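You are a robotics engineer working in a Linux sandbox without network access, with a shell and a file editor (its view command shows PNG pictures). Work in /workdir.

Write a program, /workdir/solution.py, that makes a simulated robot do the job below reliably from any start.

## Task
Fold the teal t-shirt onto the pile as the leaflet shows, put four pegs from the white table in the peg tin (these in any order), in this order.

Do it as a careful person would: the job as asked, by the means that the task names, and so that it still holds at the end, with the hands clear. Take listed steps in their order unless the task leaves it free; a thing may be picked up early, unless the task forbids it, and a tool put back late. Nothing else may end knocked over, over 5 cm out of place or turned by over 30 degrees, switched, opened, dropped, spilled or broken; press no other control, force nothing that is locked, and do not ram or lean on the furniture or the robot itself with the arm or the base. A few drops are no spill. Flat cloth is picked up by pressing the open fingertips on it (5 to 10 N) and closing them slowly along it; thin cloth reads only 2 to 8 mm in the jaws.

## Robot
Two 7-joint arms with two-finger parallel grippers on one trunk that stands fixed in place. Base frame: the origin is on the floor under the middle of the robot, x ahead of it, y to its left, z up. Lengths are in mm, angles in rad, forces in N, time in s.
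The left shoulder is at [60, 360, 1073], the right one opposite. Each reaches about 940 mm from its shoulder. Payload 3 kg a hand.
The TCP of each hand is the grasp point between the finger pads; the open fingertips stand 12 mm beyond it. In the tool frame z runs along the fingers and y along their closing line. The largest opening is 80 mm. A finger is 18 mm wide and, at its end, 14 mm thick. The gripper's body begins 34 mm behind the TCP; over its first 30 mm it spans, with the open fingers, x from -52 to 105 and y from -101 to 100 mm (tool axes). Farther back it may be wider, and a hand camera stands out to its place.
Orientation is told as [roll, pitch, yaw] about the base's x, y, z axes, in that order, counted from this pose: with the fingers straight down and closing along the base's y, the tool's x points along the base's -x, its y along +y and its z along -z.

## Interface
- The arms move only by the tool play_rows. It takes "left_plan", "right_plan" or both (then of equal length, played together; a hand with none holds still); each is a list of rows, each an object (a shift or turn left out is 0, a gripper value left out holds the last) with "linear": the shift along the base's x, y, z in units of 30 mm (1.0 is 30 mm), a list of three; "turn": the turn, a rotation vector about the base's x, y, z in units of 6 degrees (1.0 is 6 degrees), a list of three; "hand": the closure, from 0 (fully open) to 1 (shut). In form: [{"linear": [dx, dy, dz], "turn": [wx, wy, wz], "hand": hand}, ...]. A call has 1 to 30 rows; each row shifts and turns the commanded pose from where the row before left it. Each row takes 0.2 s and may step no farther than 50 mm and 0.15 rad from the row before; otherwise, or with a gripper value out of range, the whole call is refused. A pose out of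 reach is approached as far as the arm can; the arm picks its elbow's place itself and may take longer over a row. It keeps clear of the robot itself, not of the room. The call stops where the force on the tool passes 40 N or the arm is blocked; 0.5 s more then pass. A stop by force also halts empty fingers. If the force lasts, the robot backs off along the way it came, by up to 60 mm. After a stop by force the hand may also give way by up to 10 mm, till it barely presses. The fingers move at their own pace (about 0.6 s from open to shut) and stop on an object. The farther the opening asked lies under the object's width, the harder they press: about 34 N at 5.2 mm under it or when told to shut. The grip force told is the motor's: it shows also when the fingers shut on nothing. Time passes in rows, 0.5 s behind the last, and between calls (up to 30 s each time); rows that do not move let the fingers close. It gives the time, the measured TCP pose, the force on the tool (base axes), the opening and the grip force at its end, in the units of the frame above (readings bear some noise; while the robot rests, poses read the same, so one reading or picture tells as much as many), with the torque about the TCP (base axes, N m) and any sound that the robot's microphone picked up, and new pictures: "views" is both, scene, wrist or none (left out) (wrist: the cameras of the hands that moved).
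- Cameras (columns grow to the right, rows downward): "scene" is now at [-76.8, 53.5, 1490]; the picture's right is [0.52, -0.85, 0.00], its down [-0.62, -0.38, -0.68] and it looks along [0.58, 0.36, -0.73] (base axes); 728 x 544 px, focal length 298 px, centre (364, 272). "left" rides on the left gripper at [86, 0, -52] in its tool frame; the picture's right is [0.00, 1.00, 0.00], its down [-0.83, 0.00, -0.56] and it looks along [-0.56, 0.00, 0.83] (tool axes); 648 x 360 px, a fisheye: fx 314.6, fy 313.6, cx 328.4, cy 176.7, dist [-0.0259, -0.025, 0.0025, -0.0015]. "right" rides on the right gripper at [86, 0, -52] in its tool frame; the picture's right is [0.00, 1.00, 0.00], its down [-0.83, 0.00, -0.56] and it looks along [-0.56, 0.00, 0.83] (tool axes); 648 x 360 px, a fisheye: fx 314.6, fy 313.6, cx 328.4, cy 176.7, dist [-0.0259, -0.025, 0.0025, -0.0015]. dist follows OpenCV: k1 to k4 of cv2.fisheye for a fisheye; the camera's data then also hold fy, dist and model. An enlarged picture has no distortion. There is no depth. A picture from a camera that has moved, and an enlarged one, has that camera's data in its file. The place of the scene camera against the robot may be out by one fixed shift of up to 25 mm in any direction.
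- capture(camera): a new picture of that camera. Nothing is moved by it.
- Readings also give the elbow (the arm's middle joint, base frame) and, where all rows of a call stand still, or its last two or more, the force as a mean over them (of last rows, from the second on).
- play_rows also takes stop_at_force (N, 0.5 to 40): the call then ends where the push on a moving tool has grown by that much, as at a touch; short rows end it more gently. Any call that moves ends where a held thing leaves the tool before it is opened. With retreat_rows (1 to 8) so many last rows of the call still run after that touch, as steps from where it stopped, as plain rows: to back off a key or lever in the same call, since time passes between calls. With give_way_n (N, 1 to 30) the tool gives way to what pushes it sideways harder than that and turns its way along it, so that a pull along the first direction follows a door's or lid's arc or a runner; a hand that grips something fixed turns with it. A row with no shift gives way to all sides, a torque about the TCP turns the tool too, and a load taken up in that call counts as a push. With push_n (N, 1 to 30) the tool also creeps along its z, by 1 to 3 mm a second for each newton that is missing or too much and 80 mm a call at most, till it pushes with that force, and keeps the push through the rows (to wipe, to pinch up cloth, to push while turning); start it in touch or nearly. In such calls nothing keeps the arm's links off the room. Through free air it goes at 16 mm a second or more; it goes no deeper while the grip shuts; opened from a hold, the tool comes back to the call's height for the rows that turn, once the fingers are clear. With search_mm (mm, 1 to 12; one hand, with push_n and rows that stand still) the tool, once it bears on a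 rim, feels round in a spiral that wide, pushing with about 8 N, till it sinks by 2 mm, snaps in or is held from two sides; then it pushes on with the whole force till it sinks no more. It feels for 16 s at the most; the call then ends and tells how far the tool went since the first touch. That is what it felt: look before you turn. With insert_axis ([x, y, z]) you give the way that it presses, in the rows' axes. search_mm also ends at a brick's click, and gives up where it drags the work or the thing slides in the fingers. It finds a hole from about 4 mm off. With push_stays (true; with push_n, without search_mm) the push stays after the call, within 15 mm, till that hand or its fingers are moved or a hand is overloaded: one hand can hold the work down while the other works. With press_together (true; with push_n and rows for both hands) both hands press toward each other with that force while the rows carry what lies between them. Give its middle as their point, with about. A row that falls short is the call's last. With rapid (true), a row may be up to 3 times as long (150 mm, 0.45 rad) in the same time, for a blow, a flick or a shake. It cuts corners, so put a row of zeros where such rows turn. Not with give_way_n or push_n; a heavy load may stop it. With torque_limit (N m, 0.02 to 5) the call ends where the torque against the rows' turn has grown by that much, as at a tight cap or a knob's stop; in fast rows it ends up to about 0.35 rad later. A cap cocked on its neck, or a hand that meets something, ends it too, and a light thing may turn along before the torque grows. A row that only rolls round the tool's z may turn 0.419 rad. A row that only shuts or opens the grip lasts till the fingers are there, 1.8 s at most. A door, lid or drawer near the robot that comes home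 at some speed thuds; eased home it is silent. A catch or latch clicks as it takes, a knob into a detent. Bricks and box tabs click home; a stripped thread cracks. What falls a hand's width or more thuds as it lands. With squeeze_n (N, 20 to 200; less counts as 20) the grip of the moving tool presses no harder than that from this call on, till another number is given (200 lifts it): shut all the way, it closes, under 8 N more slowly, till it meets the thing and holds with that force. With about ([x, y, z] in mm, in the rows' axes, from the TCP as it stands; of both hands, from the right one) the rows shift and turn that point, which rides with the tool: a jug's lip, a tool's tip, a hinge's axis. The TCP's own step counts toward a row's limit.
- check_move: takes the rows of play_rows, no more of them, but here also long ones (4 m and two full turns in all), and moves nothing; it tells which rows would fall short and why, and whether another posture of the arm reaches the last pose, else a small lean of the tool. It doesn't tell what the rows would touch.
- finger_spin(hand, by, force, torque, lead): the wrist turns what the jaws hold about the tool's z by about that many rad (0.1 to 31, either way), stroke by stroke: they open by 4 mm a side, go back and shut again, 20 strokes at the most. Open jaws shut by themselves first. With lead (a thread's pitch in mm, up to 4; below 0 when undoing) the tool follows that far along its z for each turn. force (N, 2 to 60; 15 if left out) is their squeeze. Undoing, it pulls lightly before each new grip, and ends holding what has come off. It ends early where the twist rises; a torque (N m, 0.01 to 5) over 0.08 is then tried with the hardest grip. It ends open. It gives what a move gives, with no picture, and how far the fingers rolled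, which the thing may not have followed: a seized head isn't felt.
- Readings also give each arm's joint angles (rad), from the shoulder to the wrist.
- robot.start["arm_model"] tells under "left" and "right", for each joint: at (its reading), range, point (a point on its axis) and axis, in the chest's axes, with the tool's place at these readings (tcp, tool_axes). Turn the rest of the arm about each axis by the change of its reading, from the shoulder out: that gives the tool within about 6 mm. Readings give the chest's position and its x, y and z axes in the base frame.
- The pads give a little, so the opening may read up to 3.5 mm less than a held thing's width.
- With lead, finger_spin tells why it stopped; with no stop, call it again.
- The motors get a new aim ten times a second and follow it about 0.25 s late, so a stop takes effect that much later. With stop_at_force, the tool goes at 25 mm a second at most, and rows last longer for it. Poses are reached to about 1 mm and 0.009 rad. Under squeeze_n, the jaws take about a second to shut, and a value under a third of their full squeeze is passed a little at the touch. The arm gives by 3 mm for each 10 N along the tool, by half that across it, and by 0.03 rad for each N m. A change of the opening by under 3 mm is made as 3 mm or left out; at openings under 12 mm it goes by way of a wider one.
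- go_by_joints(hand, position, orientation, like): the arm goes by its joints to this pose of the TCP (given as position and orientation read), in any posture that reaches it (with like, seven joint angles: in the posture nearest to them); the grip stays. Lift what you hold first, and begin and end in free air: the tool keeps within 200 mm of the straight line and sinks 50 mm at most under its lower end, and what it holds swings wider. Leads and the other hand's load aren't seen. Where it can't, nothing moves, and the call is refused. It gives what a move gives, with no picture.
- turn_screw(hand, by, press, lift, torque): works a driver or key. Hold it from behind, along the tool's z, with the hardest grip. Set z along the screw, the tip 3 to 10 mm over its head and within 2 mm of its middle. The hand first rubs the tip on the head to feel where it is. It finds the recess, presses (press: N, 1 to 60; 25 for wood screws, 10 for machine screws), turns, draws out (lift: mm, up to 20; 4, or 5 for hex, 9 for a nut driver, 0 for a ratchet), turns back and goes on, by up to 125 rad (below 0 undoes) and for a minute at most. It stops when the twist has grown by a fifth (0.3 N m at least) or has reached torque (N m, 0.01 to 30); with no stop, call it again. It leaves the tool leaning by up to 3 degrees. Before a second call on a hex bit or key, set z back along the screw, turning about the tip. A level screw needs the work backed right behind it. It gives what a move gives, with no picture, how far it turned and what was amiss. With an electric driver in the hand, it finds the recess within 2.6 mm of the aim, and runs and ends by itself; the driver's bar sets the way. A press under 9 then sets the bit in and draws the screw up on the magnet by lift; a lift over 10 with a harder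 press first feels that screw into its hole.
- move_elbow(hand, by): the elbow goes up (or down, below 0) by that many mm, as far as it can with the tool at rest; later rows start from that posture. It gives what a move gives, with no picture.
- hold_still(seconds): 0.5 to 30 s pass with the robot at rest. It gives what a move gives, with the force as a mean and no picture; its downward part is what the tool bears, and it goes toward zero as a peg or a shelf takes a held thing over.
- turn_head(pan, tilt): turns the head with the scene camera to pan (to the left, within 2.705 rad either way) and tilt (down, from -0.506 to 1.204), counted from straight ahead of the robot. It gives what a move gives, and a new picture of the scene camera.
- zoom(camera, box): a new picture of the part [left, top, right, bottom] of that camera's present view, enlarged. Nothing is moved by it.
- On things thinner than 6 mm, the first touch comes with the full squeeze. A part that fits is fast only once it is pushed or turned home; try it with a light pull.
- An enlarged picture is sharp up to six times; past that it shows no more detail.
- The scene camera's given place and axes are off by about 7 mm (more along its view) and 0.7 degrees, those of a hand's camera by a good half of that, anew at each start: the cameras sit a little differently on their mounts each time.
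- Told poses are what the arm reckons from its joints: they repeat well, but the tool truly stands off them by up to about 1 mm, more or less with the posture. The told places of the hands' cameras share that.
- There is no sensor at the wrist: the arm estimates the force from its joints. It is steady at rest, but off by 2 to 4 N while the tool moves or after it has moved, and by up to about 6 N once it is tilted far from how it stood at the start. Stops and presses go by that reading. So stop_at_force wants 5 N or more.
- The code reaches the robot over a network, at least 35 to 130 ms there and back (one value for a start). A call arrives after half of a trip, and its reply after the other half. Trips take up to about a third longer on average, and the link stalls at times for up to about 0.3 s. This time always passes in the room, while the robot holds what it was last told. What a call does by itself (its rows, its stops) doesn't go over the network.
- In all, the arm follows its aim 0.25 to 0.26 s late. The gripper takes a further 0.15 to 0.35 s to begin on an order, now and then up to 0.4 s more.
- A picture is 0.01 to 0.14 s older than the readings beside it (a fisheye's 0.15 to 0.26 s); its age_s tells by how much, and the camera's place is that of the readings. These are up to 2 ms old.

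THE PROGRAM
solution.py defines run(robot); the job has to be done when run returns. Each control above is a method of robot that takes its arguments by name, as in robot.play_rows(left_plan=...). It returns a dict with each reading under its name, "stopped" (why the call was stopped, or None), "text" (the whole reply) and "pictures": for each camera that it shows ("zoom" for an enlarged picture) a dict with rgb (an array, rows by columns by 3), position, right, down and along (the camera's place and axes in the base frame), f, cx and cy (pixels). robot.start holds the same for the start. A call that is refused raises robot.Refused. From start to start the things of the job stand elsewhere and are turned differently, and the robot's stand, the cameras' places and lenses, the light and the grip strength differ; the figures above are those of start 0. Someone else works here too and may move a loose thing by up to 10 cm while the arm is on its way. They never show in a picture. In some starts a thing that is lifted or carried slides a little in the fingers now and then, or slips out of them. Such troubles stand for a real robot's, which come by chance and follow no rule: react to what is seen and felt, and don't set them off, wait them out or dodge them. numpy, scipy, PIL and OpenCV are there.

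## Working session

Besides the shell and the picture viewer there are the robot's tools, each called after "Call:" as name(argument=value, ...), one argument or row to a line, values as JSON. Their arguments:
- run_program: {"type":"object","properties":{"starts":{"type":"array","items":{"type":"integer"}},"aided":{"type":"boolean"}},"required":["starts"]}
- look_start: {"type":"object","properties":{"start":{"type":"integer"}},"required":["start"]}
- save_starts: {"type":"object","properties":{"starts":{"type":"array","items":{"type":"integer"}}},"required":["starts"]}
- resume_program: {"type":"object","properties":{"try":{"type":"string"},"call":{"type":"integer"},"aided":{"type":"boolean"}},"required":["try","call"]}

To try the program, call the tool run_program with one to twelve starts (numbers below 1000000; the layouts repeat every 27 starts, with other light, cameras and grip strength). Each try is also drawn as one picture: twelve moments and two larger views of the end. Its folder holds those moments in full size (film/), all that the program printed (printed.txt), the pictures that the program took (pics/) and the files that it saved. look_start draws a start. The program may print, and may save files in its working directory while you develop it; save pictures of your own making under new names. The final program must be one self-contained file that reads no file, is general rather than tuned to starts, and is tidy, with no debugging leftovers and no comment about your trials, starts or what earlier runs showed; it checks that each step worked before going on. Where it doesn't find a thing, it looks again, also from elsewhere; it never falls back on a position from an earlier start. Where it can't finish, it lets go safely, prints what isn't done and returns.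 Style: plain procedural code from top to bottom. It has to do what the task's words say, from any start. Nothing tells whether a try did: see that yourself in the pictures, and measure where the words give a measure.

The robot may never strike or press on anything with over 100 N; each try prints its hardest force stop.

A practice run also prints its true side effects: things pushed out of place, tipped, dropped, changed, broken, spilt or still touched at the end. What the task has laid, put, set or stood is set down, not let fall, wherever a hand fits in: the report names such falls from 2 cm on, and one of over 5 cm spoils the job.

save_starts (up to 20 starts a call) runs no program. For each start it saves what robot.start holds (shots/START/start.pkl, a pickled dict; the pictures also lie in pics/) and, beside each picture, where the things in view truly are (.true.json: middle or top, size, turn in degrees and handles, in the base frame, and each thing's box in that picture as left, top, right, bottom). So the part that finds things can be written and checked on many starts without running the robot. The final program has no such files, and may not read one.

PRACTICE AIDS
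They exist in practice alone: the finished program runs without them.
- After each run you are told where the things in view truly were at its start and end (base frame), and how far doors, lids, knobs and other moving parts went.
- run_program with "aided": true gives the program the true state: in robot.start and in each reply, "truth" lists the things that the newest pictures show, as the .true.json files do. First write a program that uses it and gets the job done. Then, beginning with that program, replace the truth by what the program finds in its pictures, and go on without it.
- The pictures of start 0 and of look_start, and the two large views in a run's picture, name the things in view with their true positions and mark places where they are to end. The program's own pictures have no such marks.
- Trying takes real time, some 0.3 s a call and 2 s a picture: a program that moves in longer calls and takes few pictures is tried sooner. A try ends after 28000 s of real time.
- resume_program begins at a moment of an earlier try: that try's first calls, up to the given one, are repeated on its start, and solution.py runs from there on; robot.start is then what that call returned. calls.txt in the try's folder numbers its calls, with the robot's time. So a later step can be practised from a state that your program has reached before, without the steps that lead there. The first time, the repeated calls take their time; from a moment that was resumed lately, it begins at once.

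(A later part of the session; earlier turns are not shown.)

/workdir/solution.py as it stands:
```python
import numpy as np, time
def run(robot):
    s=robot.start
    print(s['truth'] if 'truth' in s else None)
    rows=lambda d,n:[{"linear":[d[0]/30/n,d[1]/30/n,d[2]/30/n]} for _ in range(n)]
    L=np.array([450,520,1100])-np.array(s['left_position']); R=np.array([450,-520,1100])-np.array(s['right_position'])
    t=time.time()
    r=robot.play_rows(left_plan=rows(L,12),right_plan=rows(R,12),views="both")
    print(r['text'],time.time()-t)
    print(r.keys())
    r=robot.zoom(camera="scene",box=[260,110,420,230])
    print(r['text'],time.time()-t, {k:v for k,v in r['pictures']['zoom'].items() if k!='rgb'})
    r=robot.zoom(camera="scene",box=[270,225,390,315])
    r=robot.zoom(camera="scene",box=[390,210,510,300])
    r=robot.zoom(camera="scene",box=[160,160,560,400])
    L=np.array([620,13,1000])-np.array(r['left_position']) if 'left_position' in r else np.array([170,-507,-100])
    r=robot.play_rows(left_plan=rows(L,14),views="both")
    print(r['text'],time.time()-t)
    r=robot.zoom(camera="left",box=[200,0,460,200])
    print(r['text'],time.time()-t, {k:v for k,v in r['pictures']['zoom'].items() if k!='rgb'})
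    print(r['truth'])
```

View /tmp/m1.png

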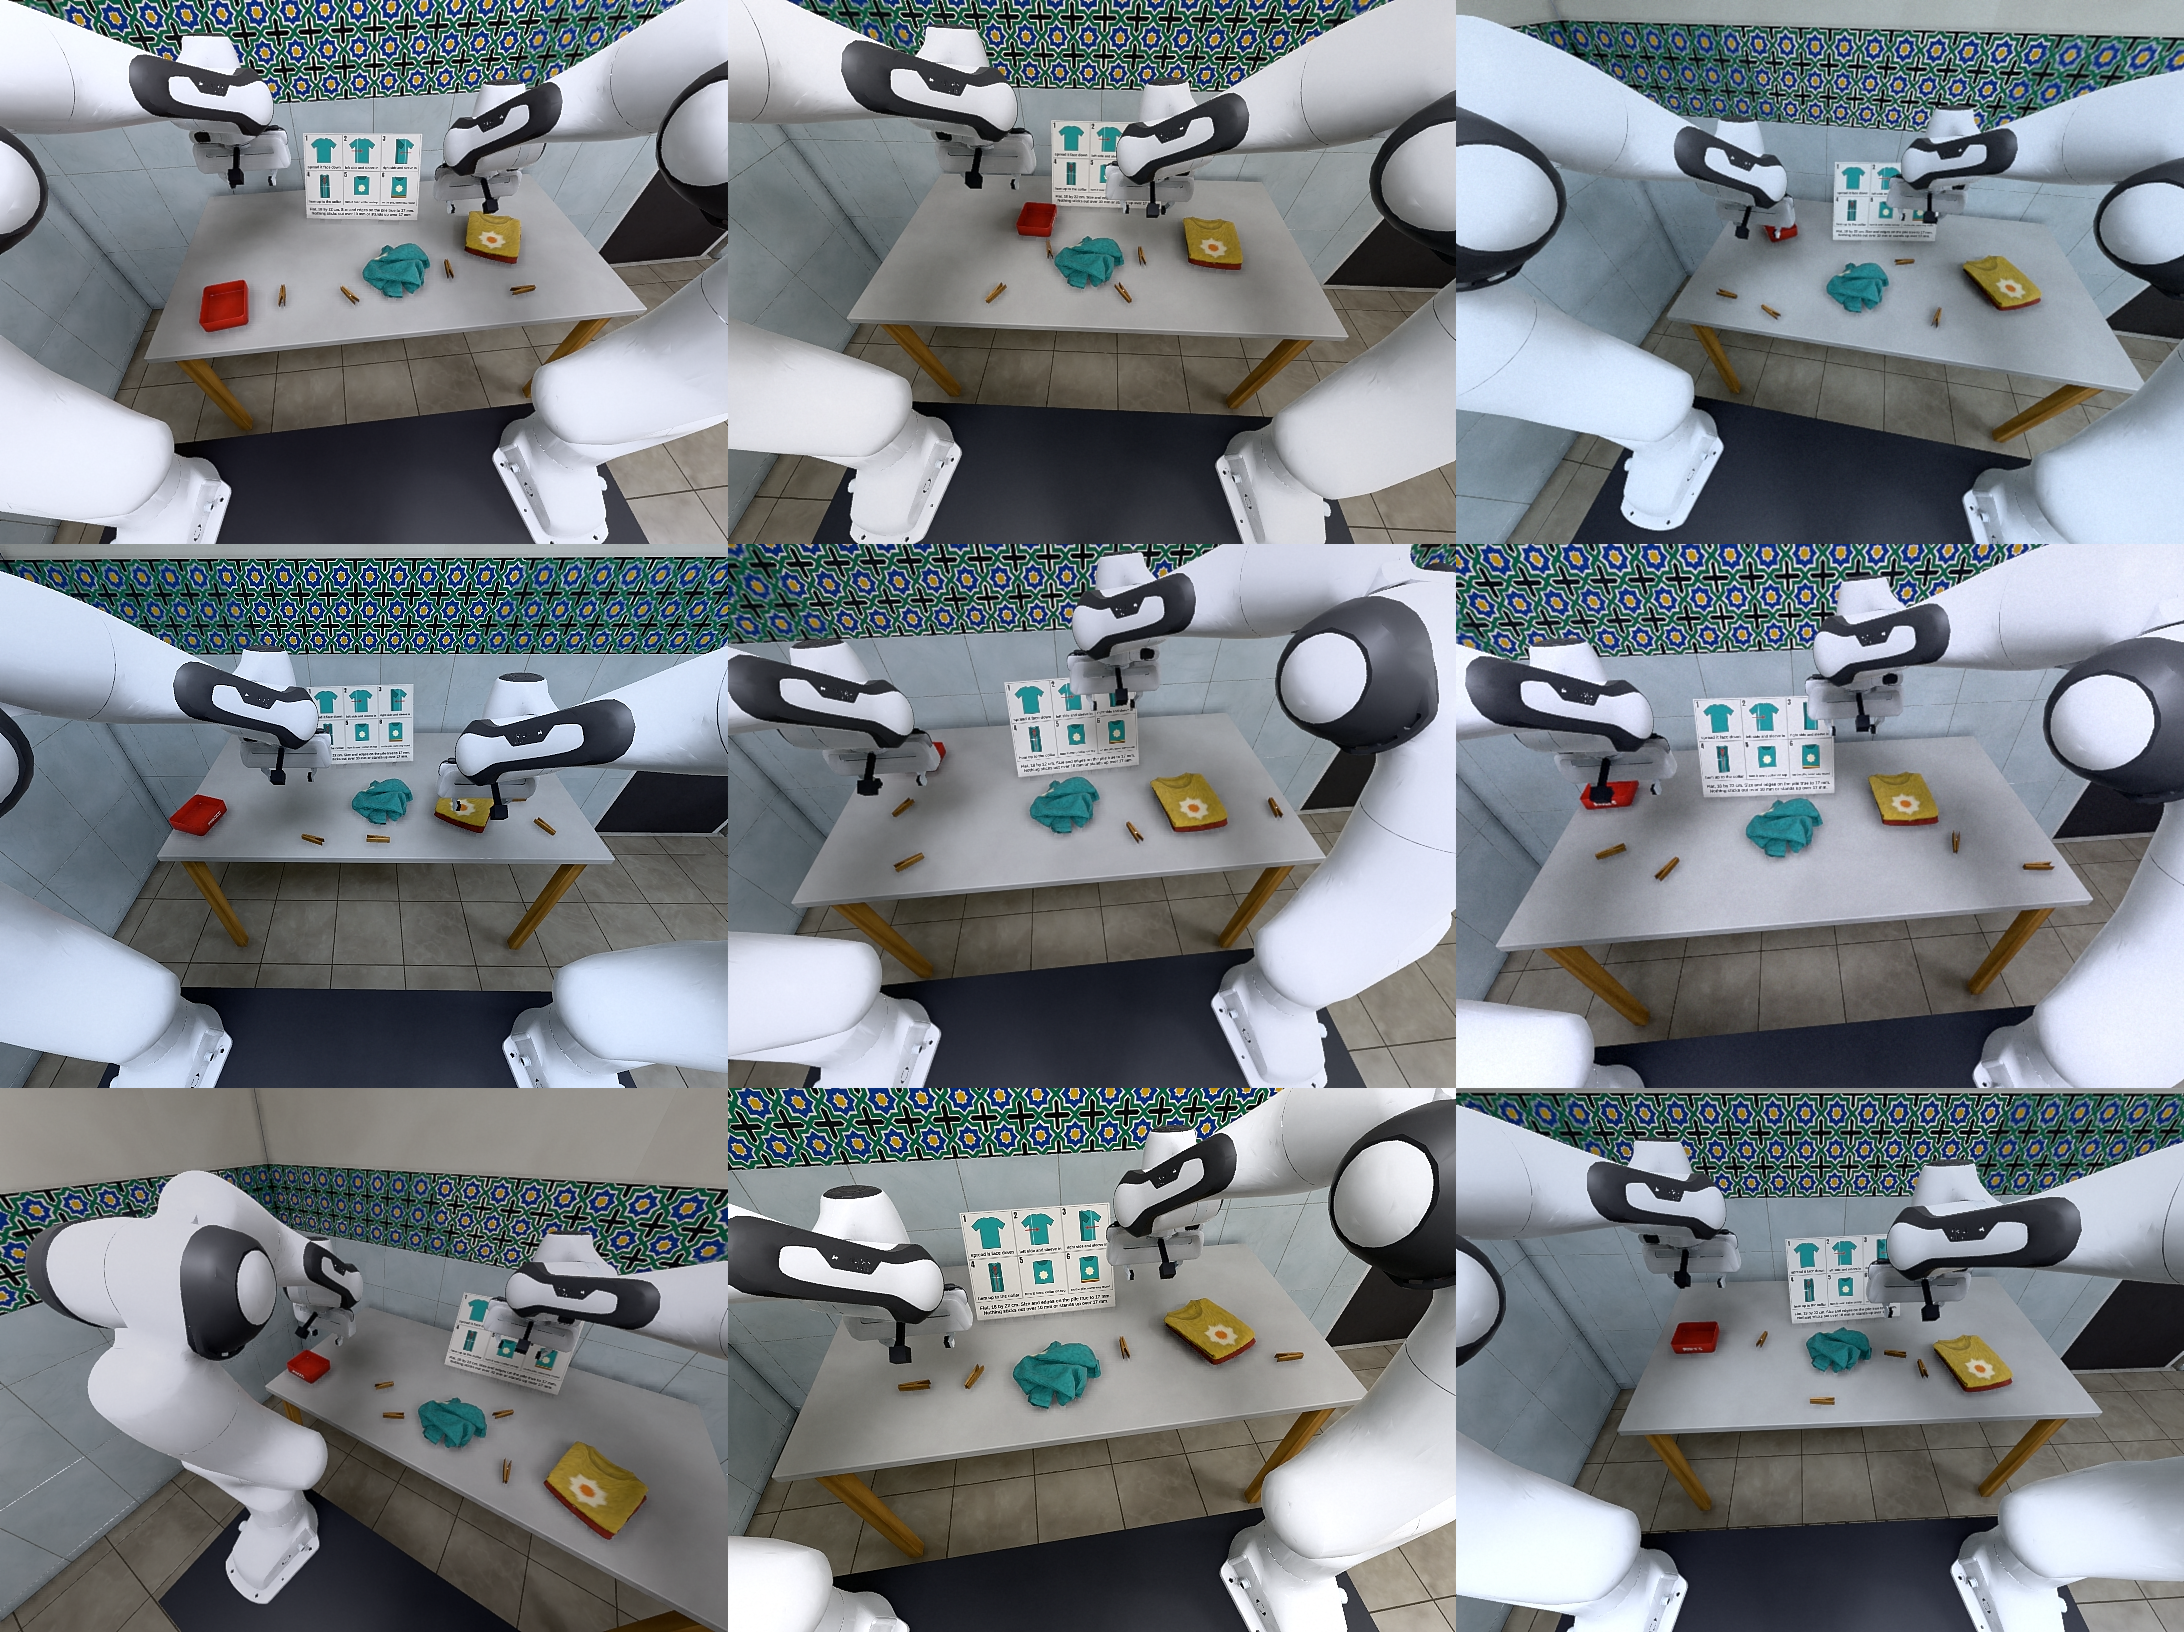

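View /tmp/m2.png

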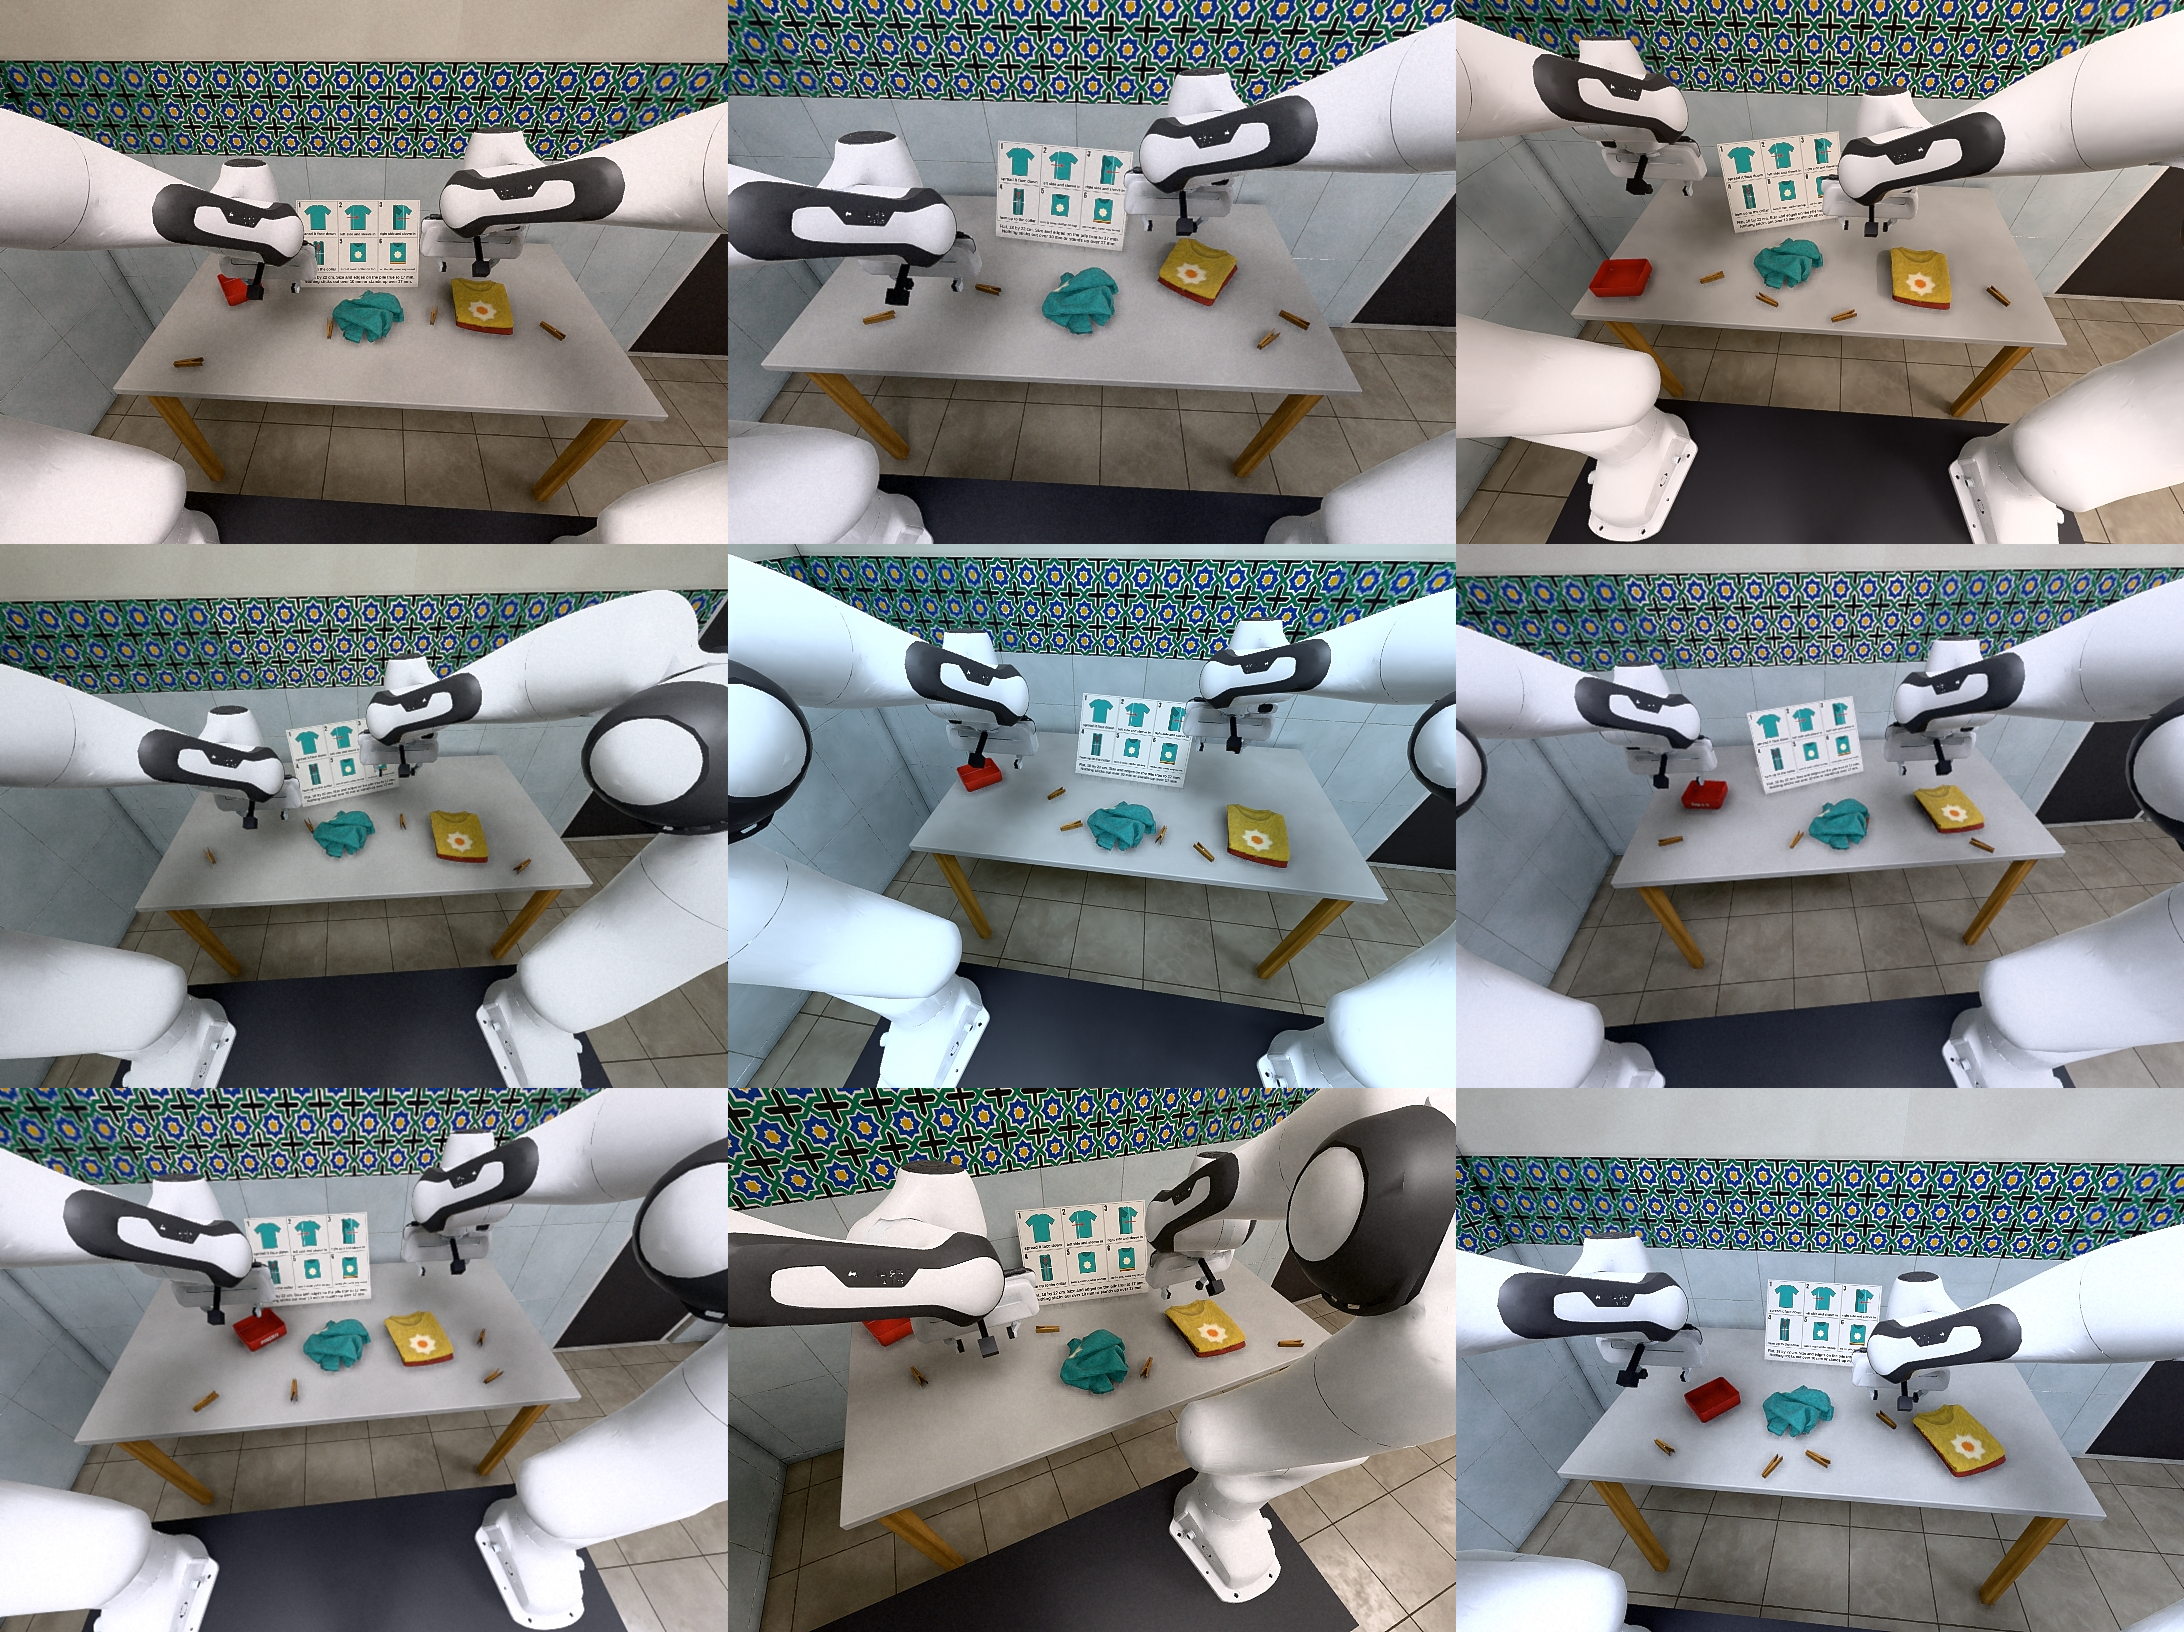

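```bash
mkdir -p /workdir/dev; cd /workdir/dev; cat > xlib.py <<'EOF'
import numpy as np, time, cv2, pickle
from scipy.spatial.transform import Rotation as Rot
TABLE=740.0
class G: pass
g=G()
def setup(robot):
    g.robot=robot; g.now=dict(robot.start); g.t0=time.time(); g.n=0
def note(r):
    for k,v in r.items():
        if k!='pictures': g.now[k]=v
    return r
def pos(h): return np.array(g.now[h+'_position'],float)
def rot(h): return Rot.from_euler('xyz',g.now[h+'_orientation'])
def RY(yaw=0,pitch=0,roll=0): return Rot.from_euler('xyz',[roll,pitch,yaw],degrees=True)
def status(tag=''):
    n=g.now
    print(f"[{n['time']:.1f}s real {time.time()-g.t0:.0f}] {tag}", '|'.join(f"{h[0]} {np.round(pos(h)).astype(int).tolist()} {np.round(np.degrees(n[h+'_orientation'])).astype(int).tolist()} F{n[h+'_ft_force']} o{n[h+'_opening']} g{n[h+'_grasp_force']}" for h in('left','right')), n.get('stopped') or '',flush=True)
def shirt():
    for t in g.now.get('truth',[]):
        if t['name']=='teal t-shirt': return t
def path_rows(h,way,counts):
    p,R=pos(h),rot(h); rows=[]
    for (q,S,hand),n in zip(way,counts):
        q=p if q is None else np.array(q,float); S=R if S is None else S
        w=(S*R.inv()).as_rotvec()
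        for i in range(n):
            row={'linear':((q-p)/30/n).tolist(),'turn':(np.degrees(w)/6/n).tolist()}
            if hand is not None: row['hand']=float(hand)
            rows.append(row)
        p,R=q,S
    return rows
def counts_for(h,way,step):
    p,R=pos(h),rot(h); out=[]
    for q,S,hand in way:
        q=p if q is None else np.array(q,float); S=R if S is None else S
        out.append(max(1,int(np.ceil(np.linalg.norm(q-p)/step-1e-6)),int(np.ceil((S*R.inv()).magnitude()/0.14))))
        p,R=q,S
    return out
def move(left=None,right=None,step=45,views='none',tag='',**kw):
    ways={h:([tuple(w)+(None,)*(3-len(w)) for w in way]) for h,way in(('left',left),('right',right)) if way is not None}
    counts=np.max([counts_for(h,w,step) for h,w in ways.items()],axis=0)
    plans={h:path_rows(h,w,counts) for h,w in ways.items()}
    n=int(sum(counts))
    for i in range(0,n,30):
        r=note(g.robot.play_rows(**{h+'_plan':p[i:i+30] for h,p in plans.items()},views=views if i+30>=n else 'none',**kw))
        if r['stopped']: break
    status(tag)
    return r
def play(left=None,right=None,tag='',**kw):
    a={}
    if left is not None:a['left_plan']=left
    if right is not None:a['right_plan']=right
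    r=note(g.robot.play_rows(**a,**kw)); status(tag); return r
def project(c,P):
    P=np.asarray(P,float)-c['position']
    x,y,z=P@c['right'],P@c['down'],P@c['along']
    if c.get('model')=='fisheye':
        r=np.hypot(x,y)+1e-9; t=np.arctan2(r,z); k=c['dist']
        d=t*(1+k[0]*t**2+k[1]*t**4+k[2]*t**6+k[3]*t**8)
        return np.stack([c['cx']+c['f']*d*x/r,c['cy']+c['fy']*d*y/r],-1)
    return np.stack([c['cx']+c['f']*x/z,c['cy']+c['f']*y/z],-1)
def snap(cam='scene'):
    r=note(g.robot.capture(camera=cam)); c=r['pictures'][cam]
    if cam=='scene': g.scene=c
    return c
def zoom_at(P,rad,tag=''):
    if not hasattr(g,'scene'): snap()
    c=g.scene; u=project(c,P); d=(np.array(P)-c['position'])@c['along']; s=rad*c['f']/d
    box=[max(0,int(u[0]-s*4/3)),max(0,int(u[1]-s)),min(728,int(u[0]+s*4/3)),min(544,int(u[1]+s))]
    r=note(g.robot.zoom(camera='scene',box=box))
    print('  zoom',tag,shirt())
    return r['pictures']['zoom']
def pinch(h,xy,yaw,z=TABLE,opening=40,above=60,push=7,n=6,R=None):
    R=RY(yaw) if R is None else R
    c=1-opening/80
    move(**{h:[([xy[0],xy[1],z+12+above],R,c)]},tag='above')
    move(**{h:[([xy[0],xy[1],z+12+8],R,c)]},tag='near')
    play(**{h:[{'hand':c}]*2+[{'hand':c+(1-c)*(i+1)/n} for i in range(n)]+[{'hand':1}]*2},push_n=push,tag='pinch')
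EOF
cat > mk.sh <<'EOF'
#!/bin/bash
cat /workdir/dev/xlib.py - > /workdir/solution.py
EOF
chmod +x mk.sh
cat > mont.py <<'EOF'
import sys,glob,os
from PIL import Image, ImageDraw
def mont(files,out,cols=3,w=560):
    ims=[]
    for f in files:
        im=Image.open(f).convert('RGB'); im=im.resize((w,int(im.height*w/im.width)),Image.LANCZOS)
        d=ImageDraw.Draw(im); t=os.path.basename(f)[:-4]; d.rectangle([0,0,7*len(t),12],fill='black'); d.text((2,0),t,fill='yellow'); ims.append(im)
    rows=[ims[i:i+cols] for i in range(0,len(ims),cols)]
    H=sum(max(i.height for i in r) for r in rows)
    W=Image.new('RGB',(w*min(cols,len(ims)),H)); y=0
    for r in rows:
        for k,i in enumerate(r): W.paste(i,(k*w,y))
        y+=max(i.height for i in r)
    W.save(out)
if __name__=='__main__':
    d=sorted(glob.glob('/workdir/runs/*'))[-1] if sys.argv[1]=='last' else glob.glob('/workdir/runs/'+sys.argv[1]+'*')[0]
    pat=sys.argv[2] if len(sys.argv)>2 else '*zoom'
    fs=sorted(f for p in pat.split(',') for f in glob.glob(d+'/pics/'+p+'.png'))
    mont(fs,'/tmp/m.png',int(sys.argv[3]) if len(sys.argv)>3 else 3,int(sys.argv[4]) if len(sys.argv)>4 else 500)
    print(d,len(fs))
EOF
./mk.sh <<'EOF'
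def run(robot):
    setup(robot)
    t=shirt(); s=np.array(t['own_corners'][3]); c=np.array(t['centre'])
    move(right=[([450,-520,1100],RY(0))],left=[([s[0],s[1],950],RY(0))])
    p=s+np.array([5,-20,0])
    pinch('left',p,0,opening=50,above=80)
    snap('left')
    zoom_at(c,200)
    move(left=[([560,50,950],None)],step=30)
    zoom_at([560,50,850],250)
    move(left=[([560,50,1330],None)],step=30)
    zoom_at([560,50,1050],400)
    note(robot.hold_still(seconds=2)); status()
    zoom_at([560,50,1050],400)
    for a in (-60,-120):
        move(left=[(None,RY(a))])
        zoom_at([560,50,1050],400)
EOF
```

```text
(no output)
```

Call:
run_program(
  starts=[19],
  aided=true,
)

```text
start 19: the program ran to its end; ended at 29 s after 17 calls; force stops 0; side effects: child tee is still touched; picture: runs/004_start19/film.png
truly, at the start (base frame, mm): teal t-shirt middle [617.0, 45.0, 763.0], its own corners (two of the hem, then the upper outer ends) [[590.0, 32.0, 751.0], [588.0, 10.0, 741.0], [676.0, 9.0, 741.0], [515.0, 69.0, 741.0]], the middle of its top edge [652.0, 97.0, 742.0], 23% lying open; peg middle [507.0, -423.0, 748.0], turned -50.0 degrees; peg tin inside top [864.0, 603.0, 744.0], turned -126.0 degrees; peg middle [575.0, -510.0, 748.0], turned -128.0 degrees; peg middle [642.0, 319.0, 748.0], turned -103.0 degrees; peg middle [526.0, 577.0, 748.0], turned -66.0 degrees; folded yellow t-shirt middle [750.0, -284.0, 771.0], turned -120.0 degrees; folded red t-shirt middle [743.0, -286.0, 750.0], turned -123.0 degrees
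truly, at the end (base frame, mm): teal t-shirt middle [554.0, 34.0, 1109.0], its own corners (two of the hem, then the upper outer ends) [[570.0, -47.0, 1064.0], [613.0, 104.0, 907.0], [562.0, 22.0, 906.0], [564.0, 56.0, 1310.0]], the middle of its top edge [475.0, 6.0, 1110.0], 12% lying open; peg middle [507.0, -423.0, 748.0], turned -50.0 degrees; peg tin inside top [864.0, 603.0, 744.0], turned -126.0 degrees; peg middle [575.0, -510.0, 748.0], turned -128.0 degrees; peg middle [642.0, 319.0, 748.0], turned -103.0 degrees; peg middle [526.0, 577.0, 748.0], turned -66.0 degrees
 10.0, 741.0], [676.0, 9.0, 741.0], [515.0, 51.0, 740.0]], 'lies_open': 0.21, 'neck': [650.0, 97.0, 741.0]}
[17.0s real 77]  l [560, 50, 946] [0, 0, 0] F[0.7, -0.5, -2.2] o7.2 g7.4|r [452, -519, 1100] [0, 0, 0] F[0.4, 0.2, 1.0] o80.2 g0.0 
  zoom  {'name': 'teal t-shirt', 'centre': [620.0, 37.0, 815.0], 'corners': [[719.0, 66.0, 745.0], [586.0, 120.0, 875.0], [526.0, 34.0, 780.0], [662.0, -51.0, 741.0]], 'top_z': 960.0, 'own_corners': [[587.0, 32.0, 748.0], [587.0, 10.0, 742.0], [676.0, 9.0, 741.0], [554.0, 51.0, 929.0]], 'lies_open': 0.17, 'neck': [619.0, 83.0, 749.0]}
[20.4s real 95]  l [559, 50, 1329] [0, 0, 0] F[0.5, 0.4, -0.4] o7.2 g7.1|r [452, -519, 1100] [0, 0, 0] F[0.6, 0.5, -0.2] o80.2 g0.1 
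  zoom  {'name': 'teal t-shirt', 'centre': [580.0, 55.0, 1110.0], 'corners': [[657.0, 19.0, 1121.0], [628.0, 100.0, 1001.0], [500.0, 84.0, 992.0], [487.0, 4.0, 917.0]], 'top_z': 1343.0, 'own_corners': [[547.0, 110.0, 1058.0], [492.0, 11.0, 909.0], [594.0, 86.0, 909.0], [554.0, 51.0, 1311.0]], 'lies_open': 0.13, 'neck': [658.0, 23.0, 1112.0]}
[23.2s real 112]  l [559, 50, 1330] [0, 0, 0] F[0.5, 0.3, -0.6] o7.2 g7.1|r [451, -519, 1100] [0, 0, 0] F[0.6, 0.3, -0.2] o80.2 g0.0 
  zoom  {'name': 'teal t-shirt', 'centre': [578.0, 53.0, 1110.0], 'corners': [[651.0, 102.0, 1067.0], [552.0, 137.0, 1018.0], [478.0, 62.0, 916.0], [604.0, -24.0, 990.0]], 'top_z': 1343.0, 'own_corners': [[642.0, 109.0, 1066.0], [486.0, 65.0, 909.0], [586.0, 68.0, 908.0], [554.0, 51.0, 1312.0]], 'lies_open': 0.12, 'neck': [645.0, 1.0, 1113.0]}
[26.3s real 130]  l [559, 50, 1330] [0, 0, -60] F[1.1, -0.6, -2.1] o7.2 g6.9|r [451, -519, 1100] [0, 0, 0] F[1.5, 0.5, 0.7] o80.2 g0.0 
  zoom  {'name': 'teal t-shirt', 'centre': [571.0, 37.0, 1109.0], 'corners': [[656.0, 8.0, 1066.0], [621.0, 108.0, 1016.0], [516.0, 124.0, 916.0], [524.0, -27.0, 988.0]], 'top_z': 1344.0, 'own_corners': [[655.0, 19.0, 1065.0], [523.0, 119.0, 908.0], [590.0, 39.0, 906.0], [557.0, 56.0, 1311.0]], 'lies_open': 0.12, 'neck': [562.0, -45.0, 1110.0]}
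[29.0s real 149]  l [559, 50, 1328] [0, 0, -120] F[-1.0, -0.3, -1.2] o7.2 g6.6|r [451, -519, 1100] [0, 0, 0] F[1.0, 0.3, 1.3] o80.2 g0.1 
  zoom  {'name': 'teal t-shirt', 'centre': [554.0, 35.0, 1108.0], 'corners': [[637.0, 7.0, 1018.0], [617.0, 111.0, 915.0], [473.0, 55.0, 989.0], [558.0, -52.0, 1064.0]], 'top_z': 1344.0, 'own_corners': [[568.0, -46.0, 1063.0], [614.0, 103.0, 907.0], [561.0, 23.0, 906.0], [564.0, 56.0, 1310.0]], 'lies_open': 0.12, 'neck': [475.0, 7.0, 1110.0]}
```

```bash
cd /workdir; python3 dev/mont.py last '*zoom,00[1-9]_left'
```

```text
/workdir/runs/004_start19 7
```

View /tmp/m.png

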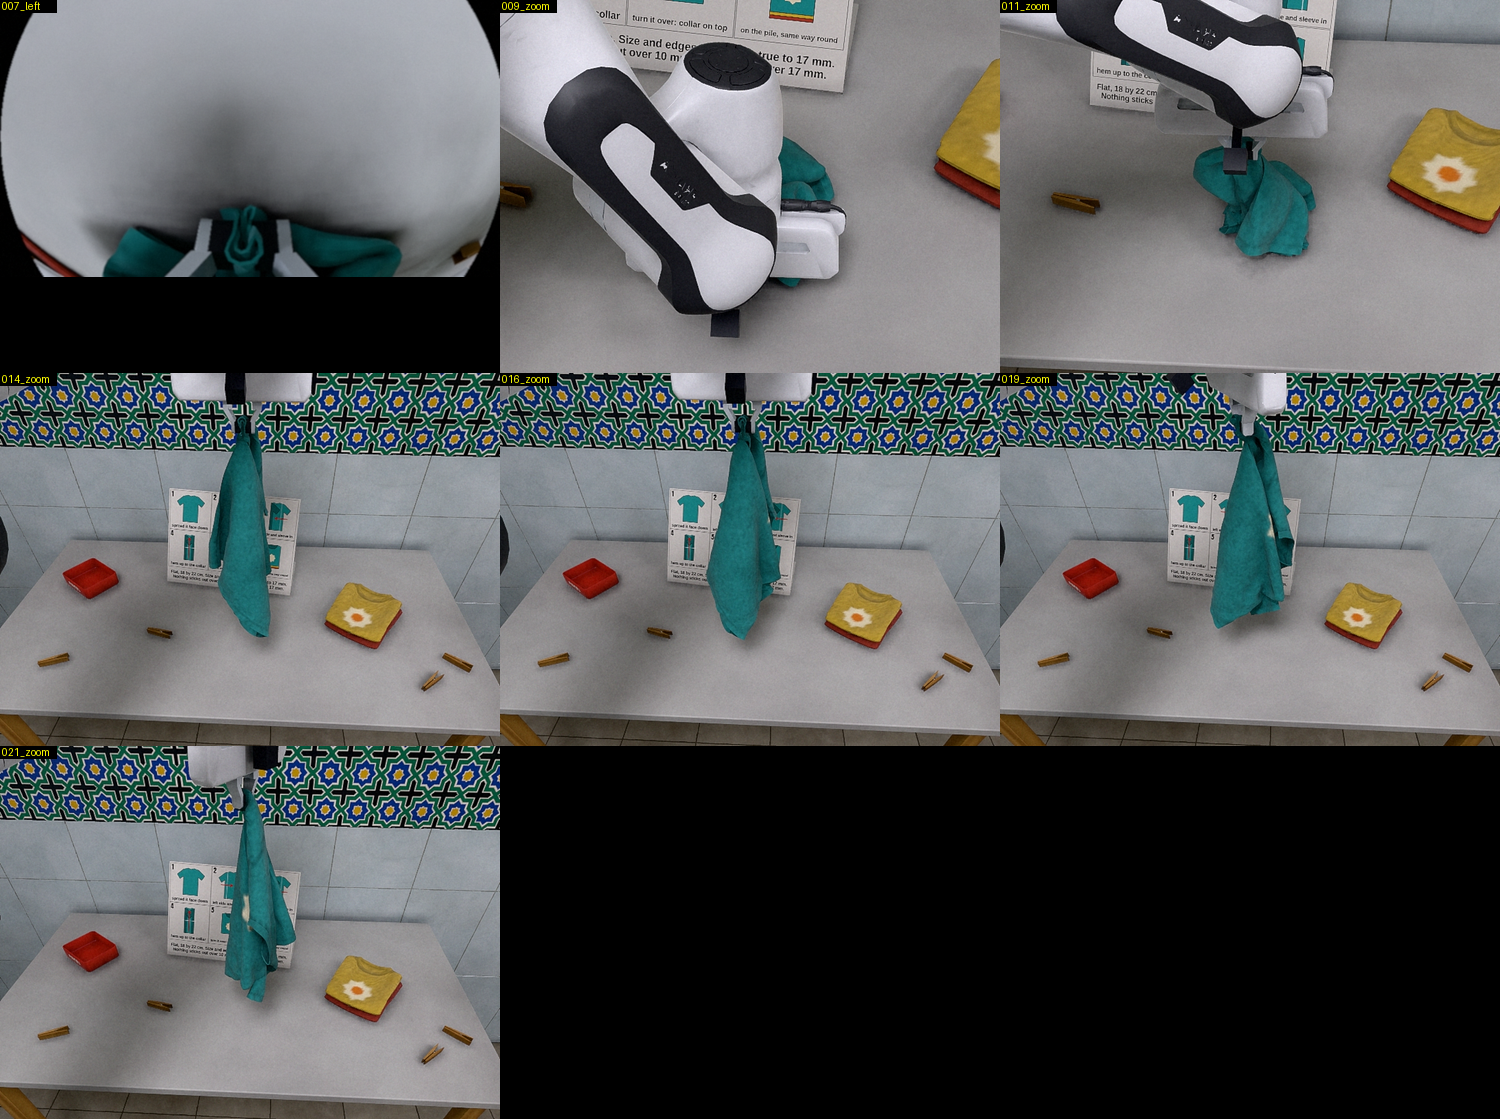

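```bash
cd /workdir; grep '^\[' runs/004_start19/printed.txt
```

```text
[3.2s real 2]  l [515, 70, 950] [0, 0, 0] F[0.1, 1.0, 0.9] o80.2 g0.1|r [451, -519, 1100] [0, 0, 0] F[1.2, -0.7, 0.3] o80.2 g0.2 
[5.1s real 4] above l [520, 47, 832] [0, 0, 0] F[2.0, 0.3, 1.0] o50.2 g0.1|r [451, -519, 1100] [0, 0, 0] F[0.7, 0.2, 0.6] o80.2 g0.0 
[6.2s real 6] near l [520, 49, 760] [0, 0, 0] F[0.2, 0.0, 0.8] o50.2 g0.0|r [451, -519, 1100] [0, 0, 0] F[0.9, -0.2, 0.6] o80.2 g0.1 
[14.6s real 60] pinch l [521, 49, 756] [0, 0, 0] F[1.0, 1.3, 6.4] o7.6 g8.4|r [451, -519, 1100] [0, 0, 0] F[0.5, 0.0, 0.0] o80.2 g0.0 
[17.0s real 77]  l [560, 50, 946] [0, 0, 0] F[0.7, -0.5, -2.2] o7.2 g7.4|r [452, -519, 1100] [0, 0, 0] F[0.4, 0.2, 1.0] o80.2 g0.0 
[20.4s real 95]  l [559, 50, 1329] [0, 0, 0] F[0.5, 0.4, -0.4] o7.2 g7.1|r [452, -519, 1100] [0, 0, 0] F[0.6, 0.5, -0.2] o80.2 g0.1 
[23.2s real 112]  l [559, 50, 1330] [0, 0, 0] F[0.5, 0.3, -0.6] o7.2 g7.1|r [451, -519, 1100] [0, 0, 0] F[0.6, 0.3, -0.2] o80.2 g0.0 
[26.3s real 130]  l [559, 50, 1330] [0, 0, -60] F[1.1, -0.6, -2.1] o7.2 g6.9|r [451, -519, 1100] [0, 0, 0] F[1.5, 0.5, 0.7] o80.2 g0.0 
[29.0s real 149]  l [559, 50, 1328] [0, 0, -120] F[-1.0, -0.3, -1.2] o7.2 g6.6|r [451, -519, 1100] [0, 0, 0] F[1.0, 0.3, 1.3] o80.2 g0.1 
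```

```bash
cd /workdir/dev; ./mk.sh <<'EOF'
def run(robot):
    setup(robot)
    print('wall',time.time()%10000)
    t=shirt(); s=np.array(t['own_corners'][3]); c=np.array(t['centre']); s2=np.array(t['own_corners'][2])
    d=(s2-s); a=np.degrees(np.arctan2(d[1],d[0]))
    R=RY(a)
    p=s+R.apply([22,-15,0])
    move(right=[([450,-520,1100],RY(0))],left=[([s[0],s[1],950],RY(a+25))])
    pinch('left',p,a+25,opening=50,above=60)
    snap('left')
    move(left=[([560,50,1300],RY(0))],step=45)
    zoom_at([560,50,1050],300)
    print('wall',time.time()%10000)
EOF
```

```text
(no output)
```

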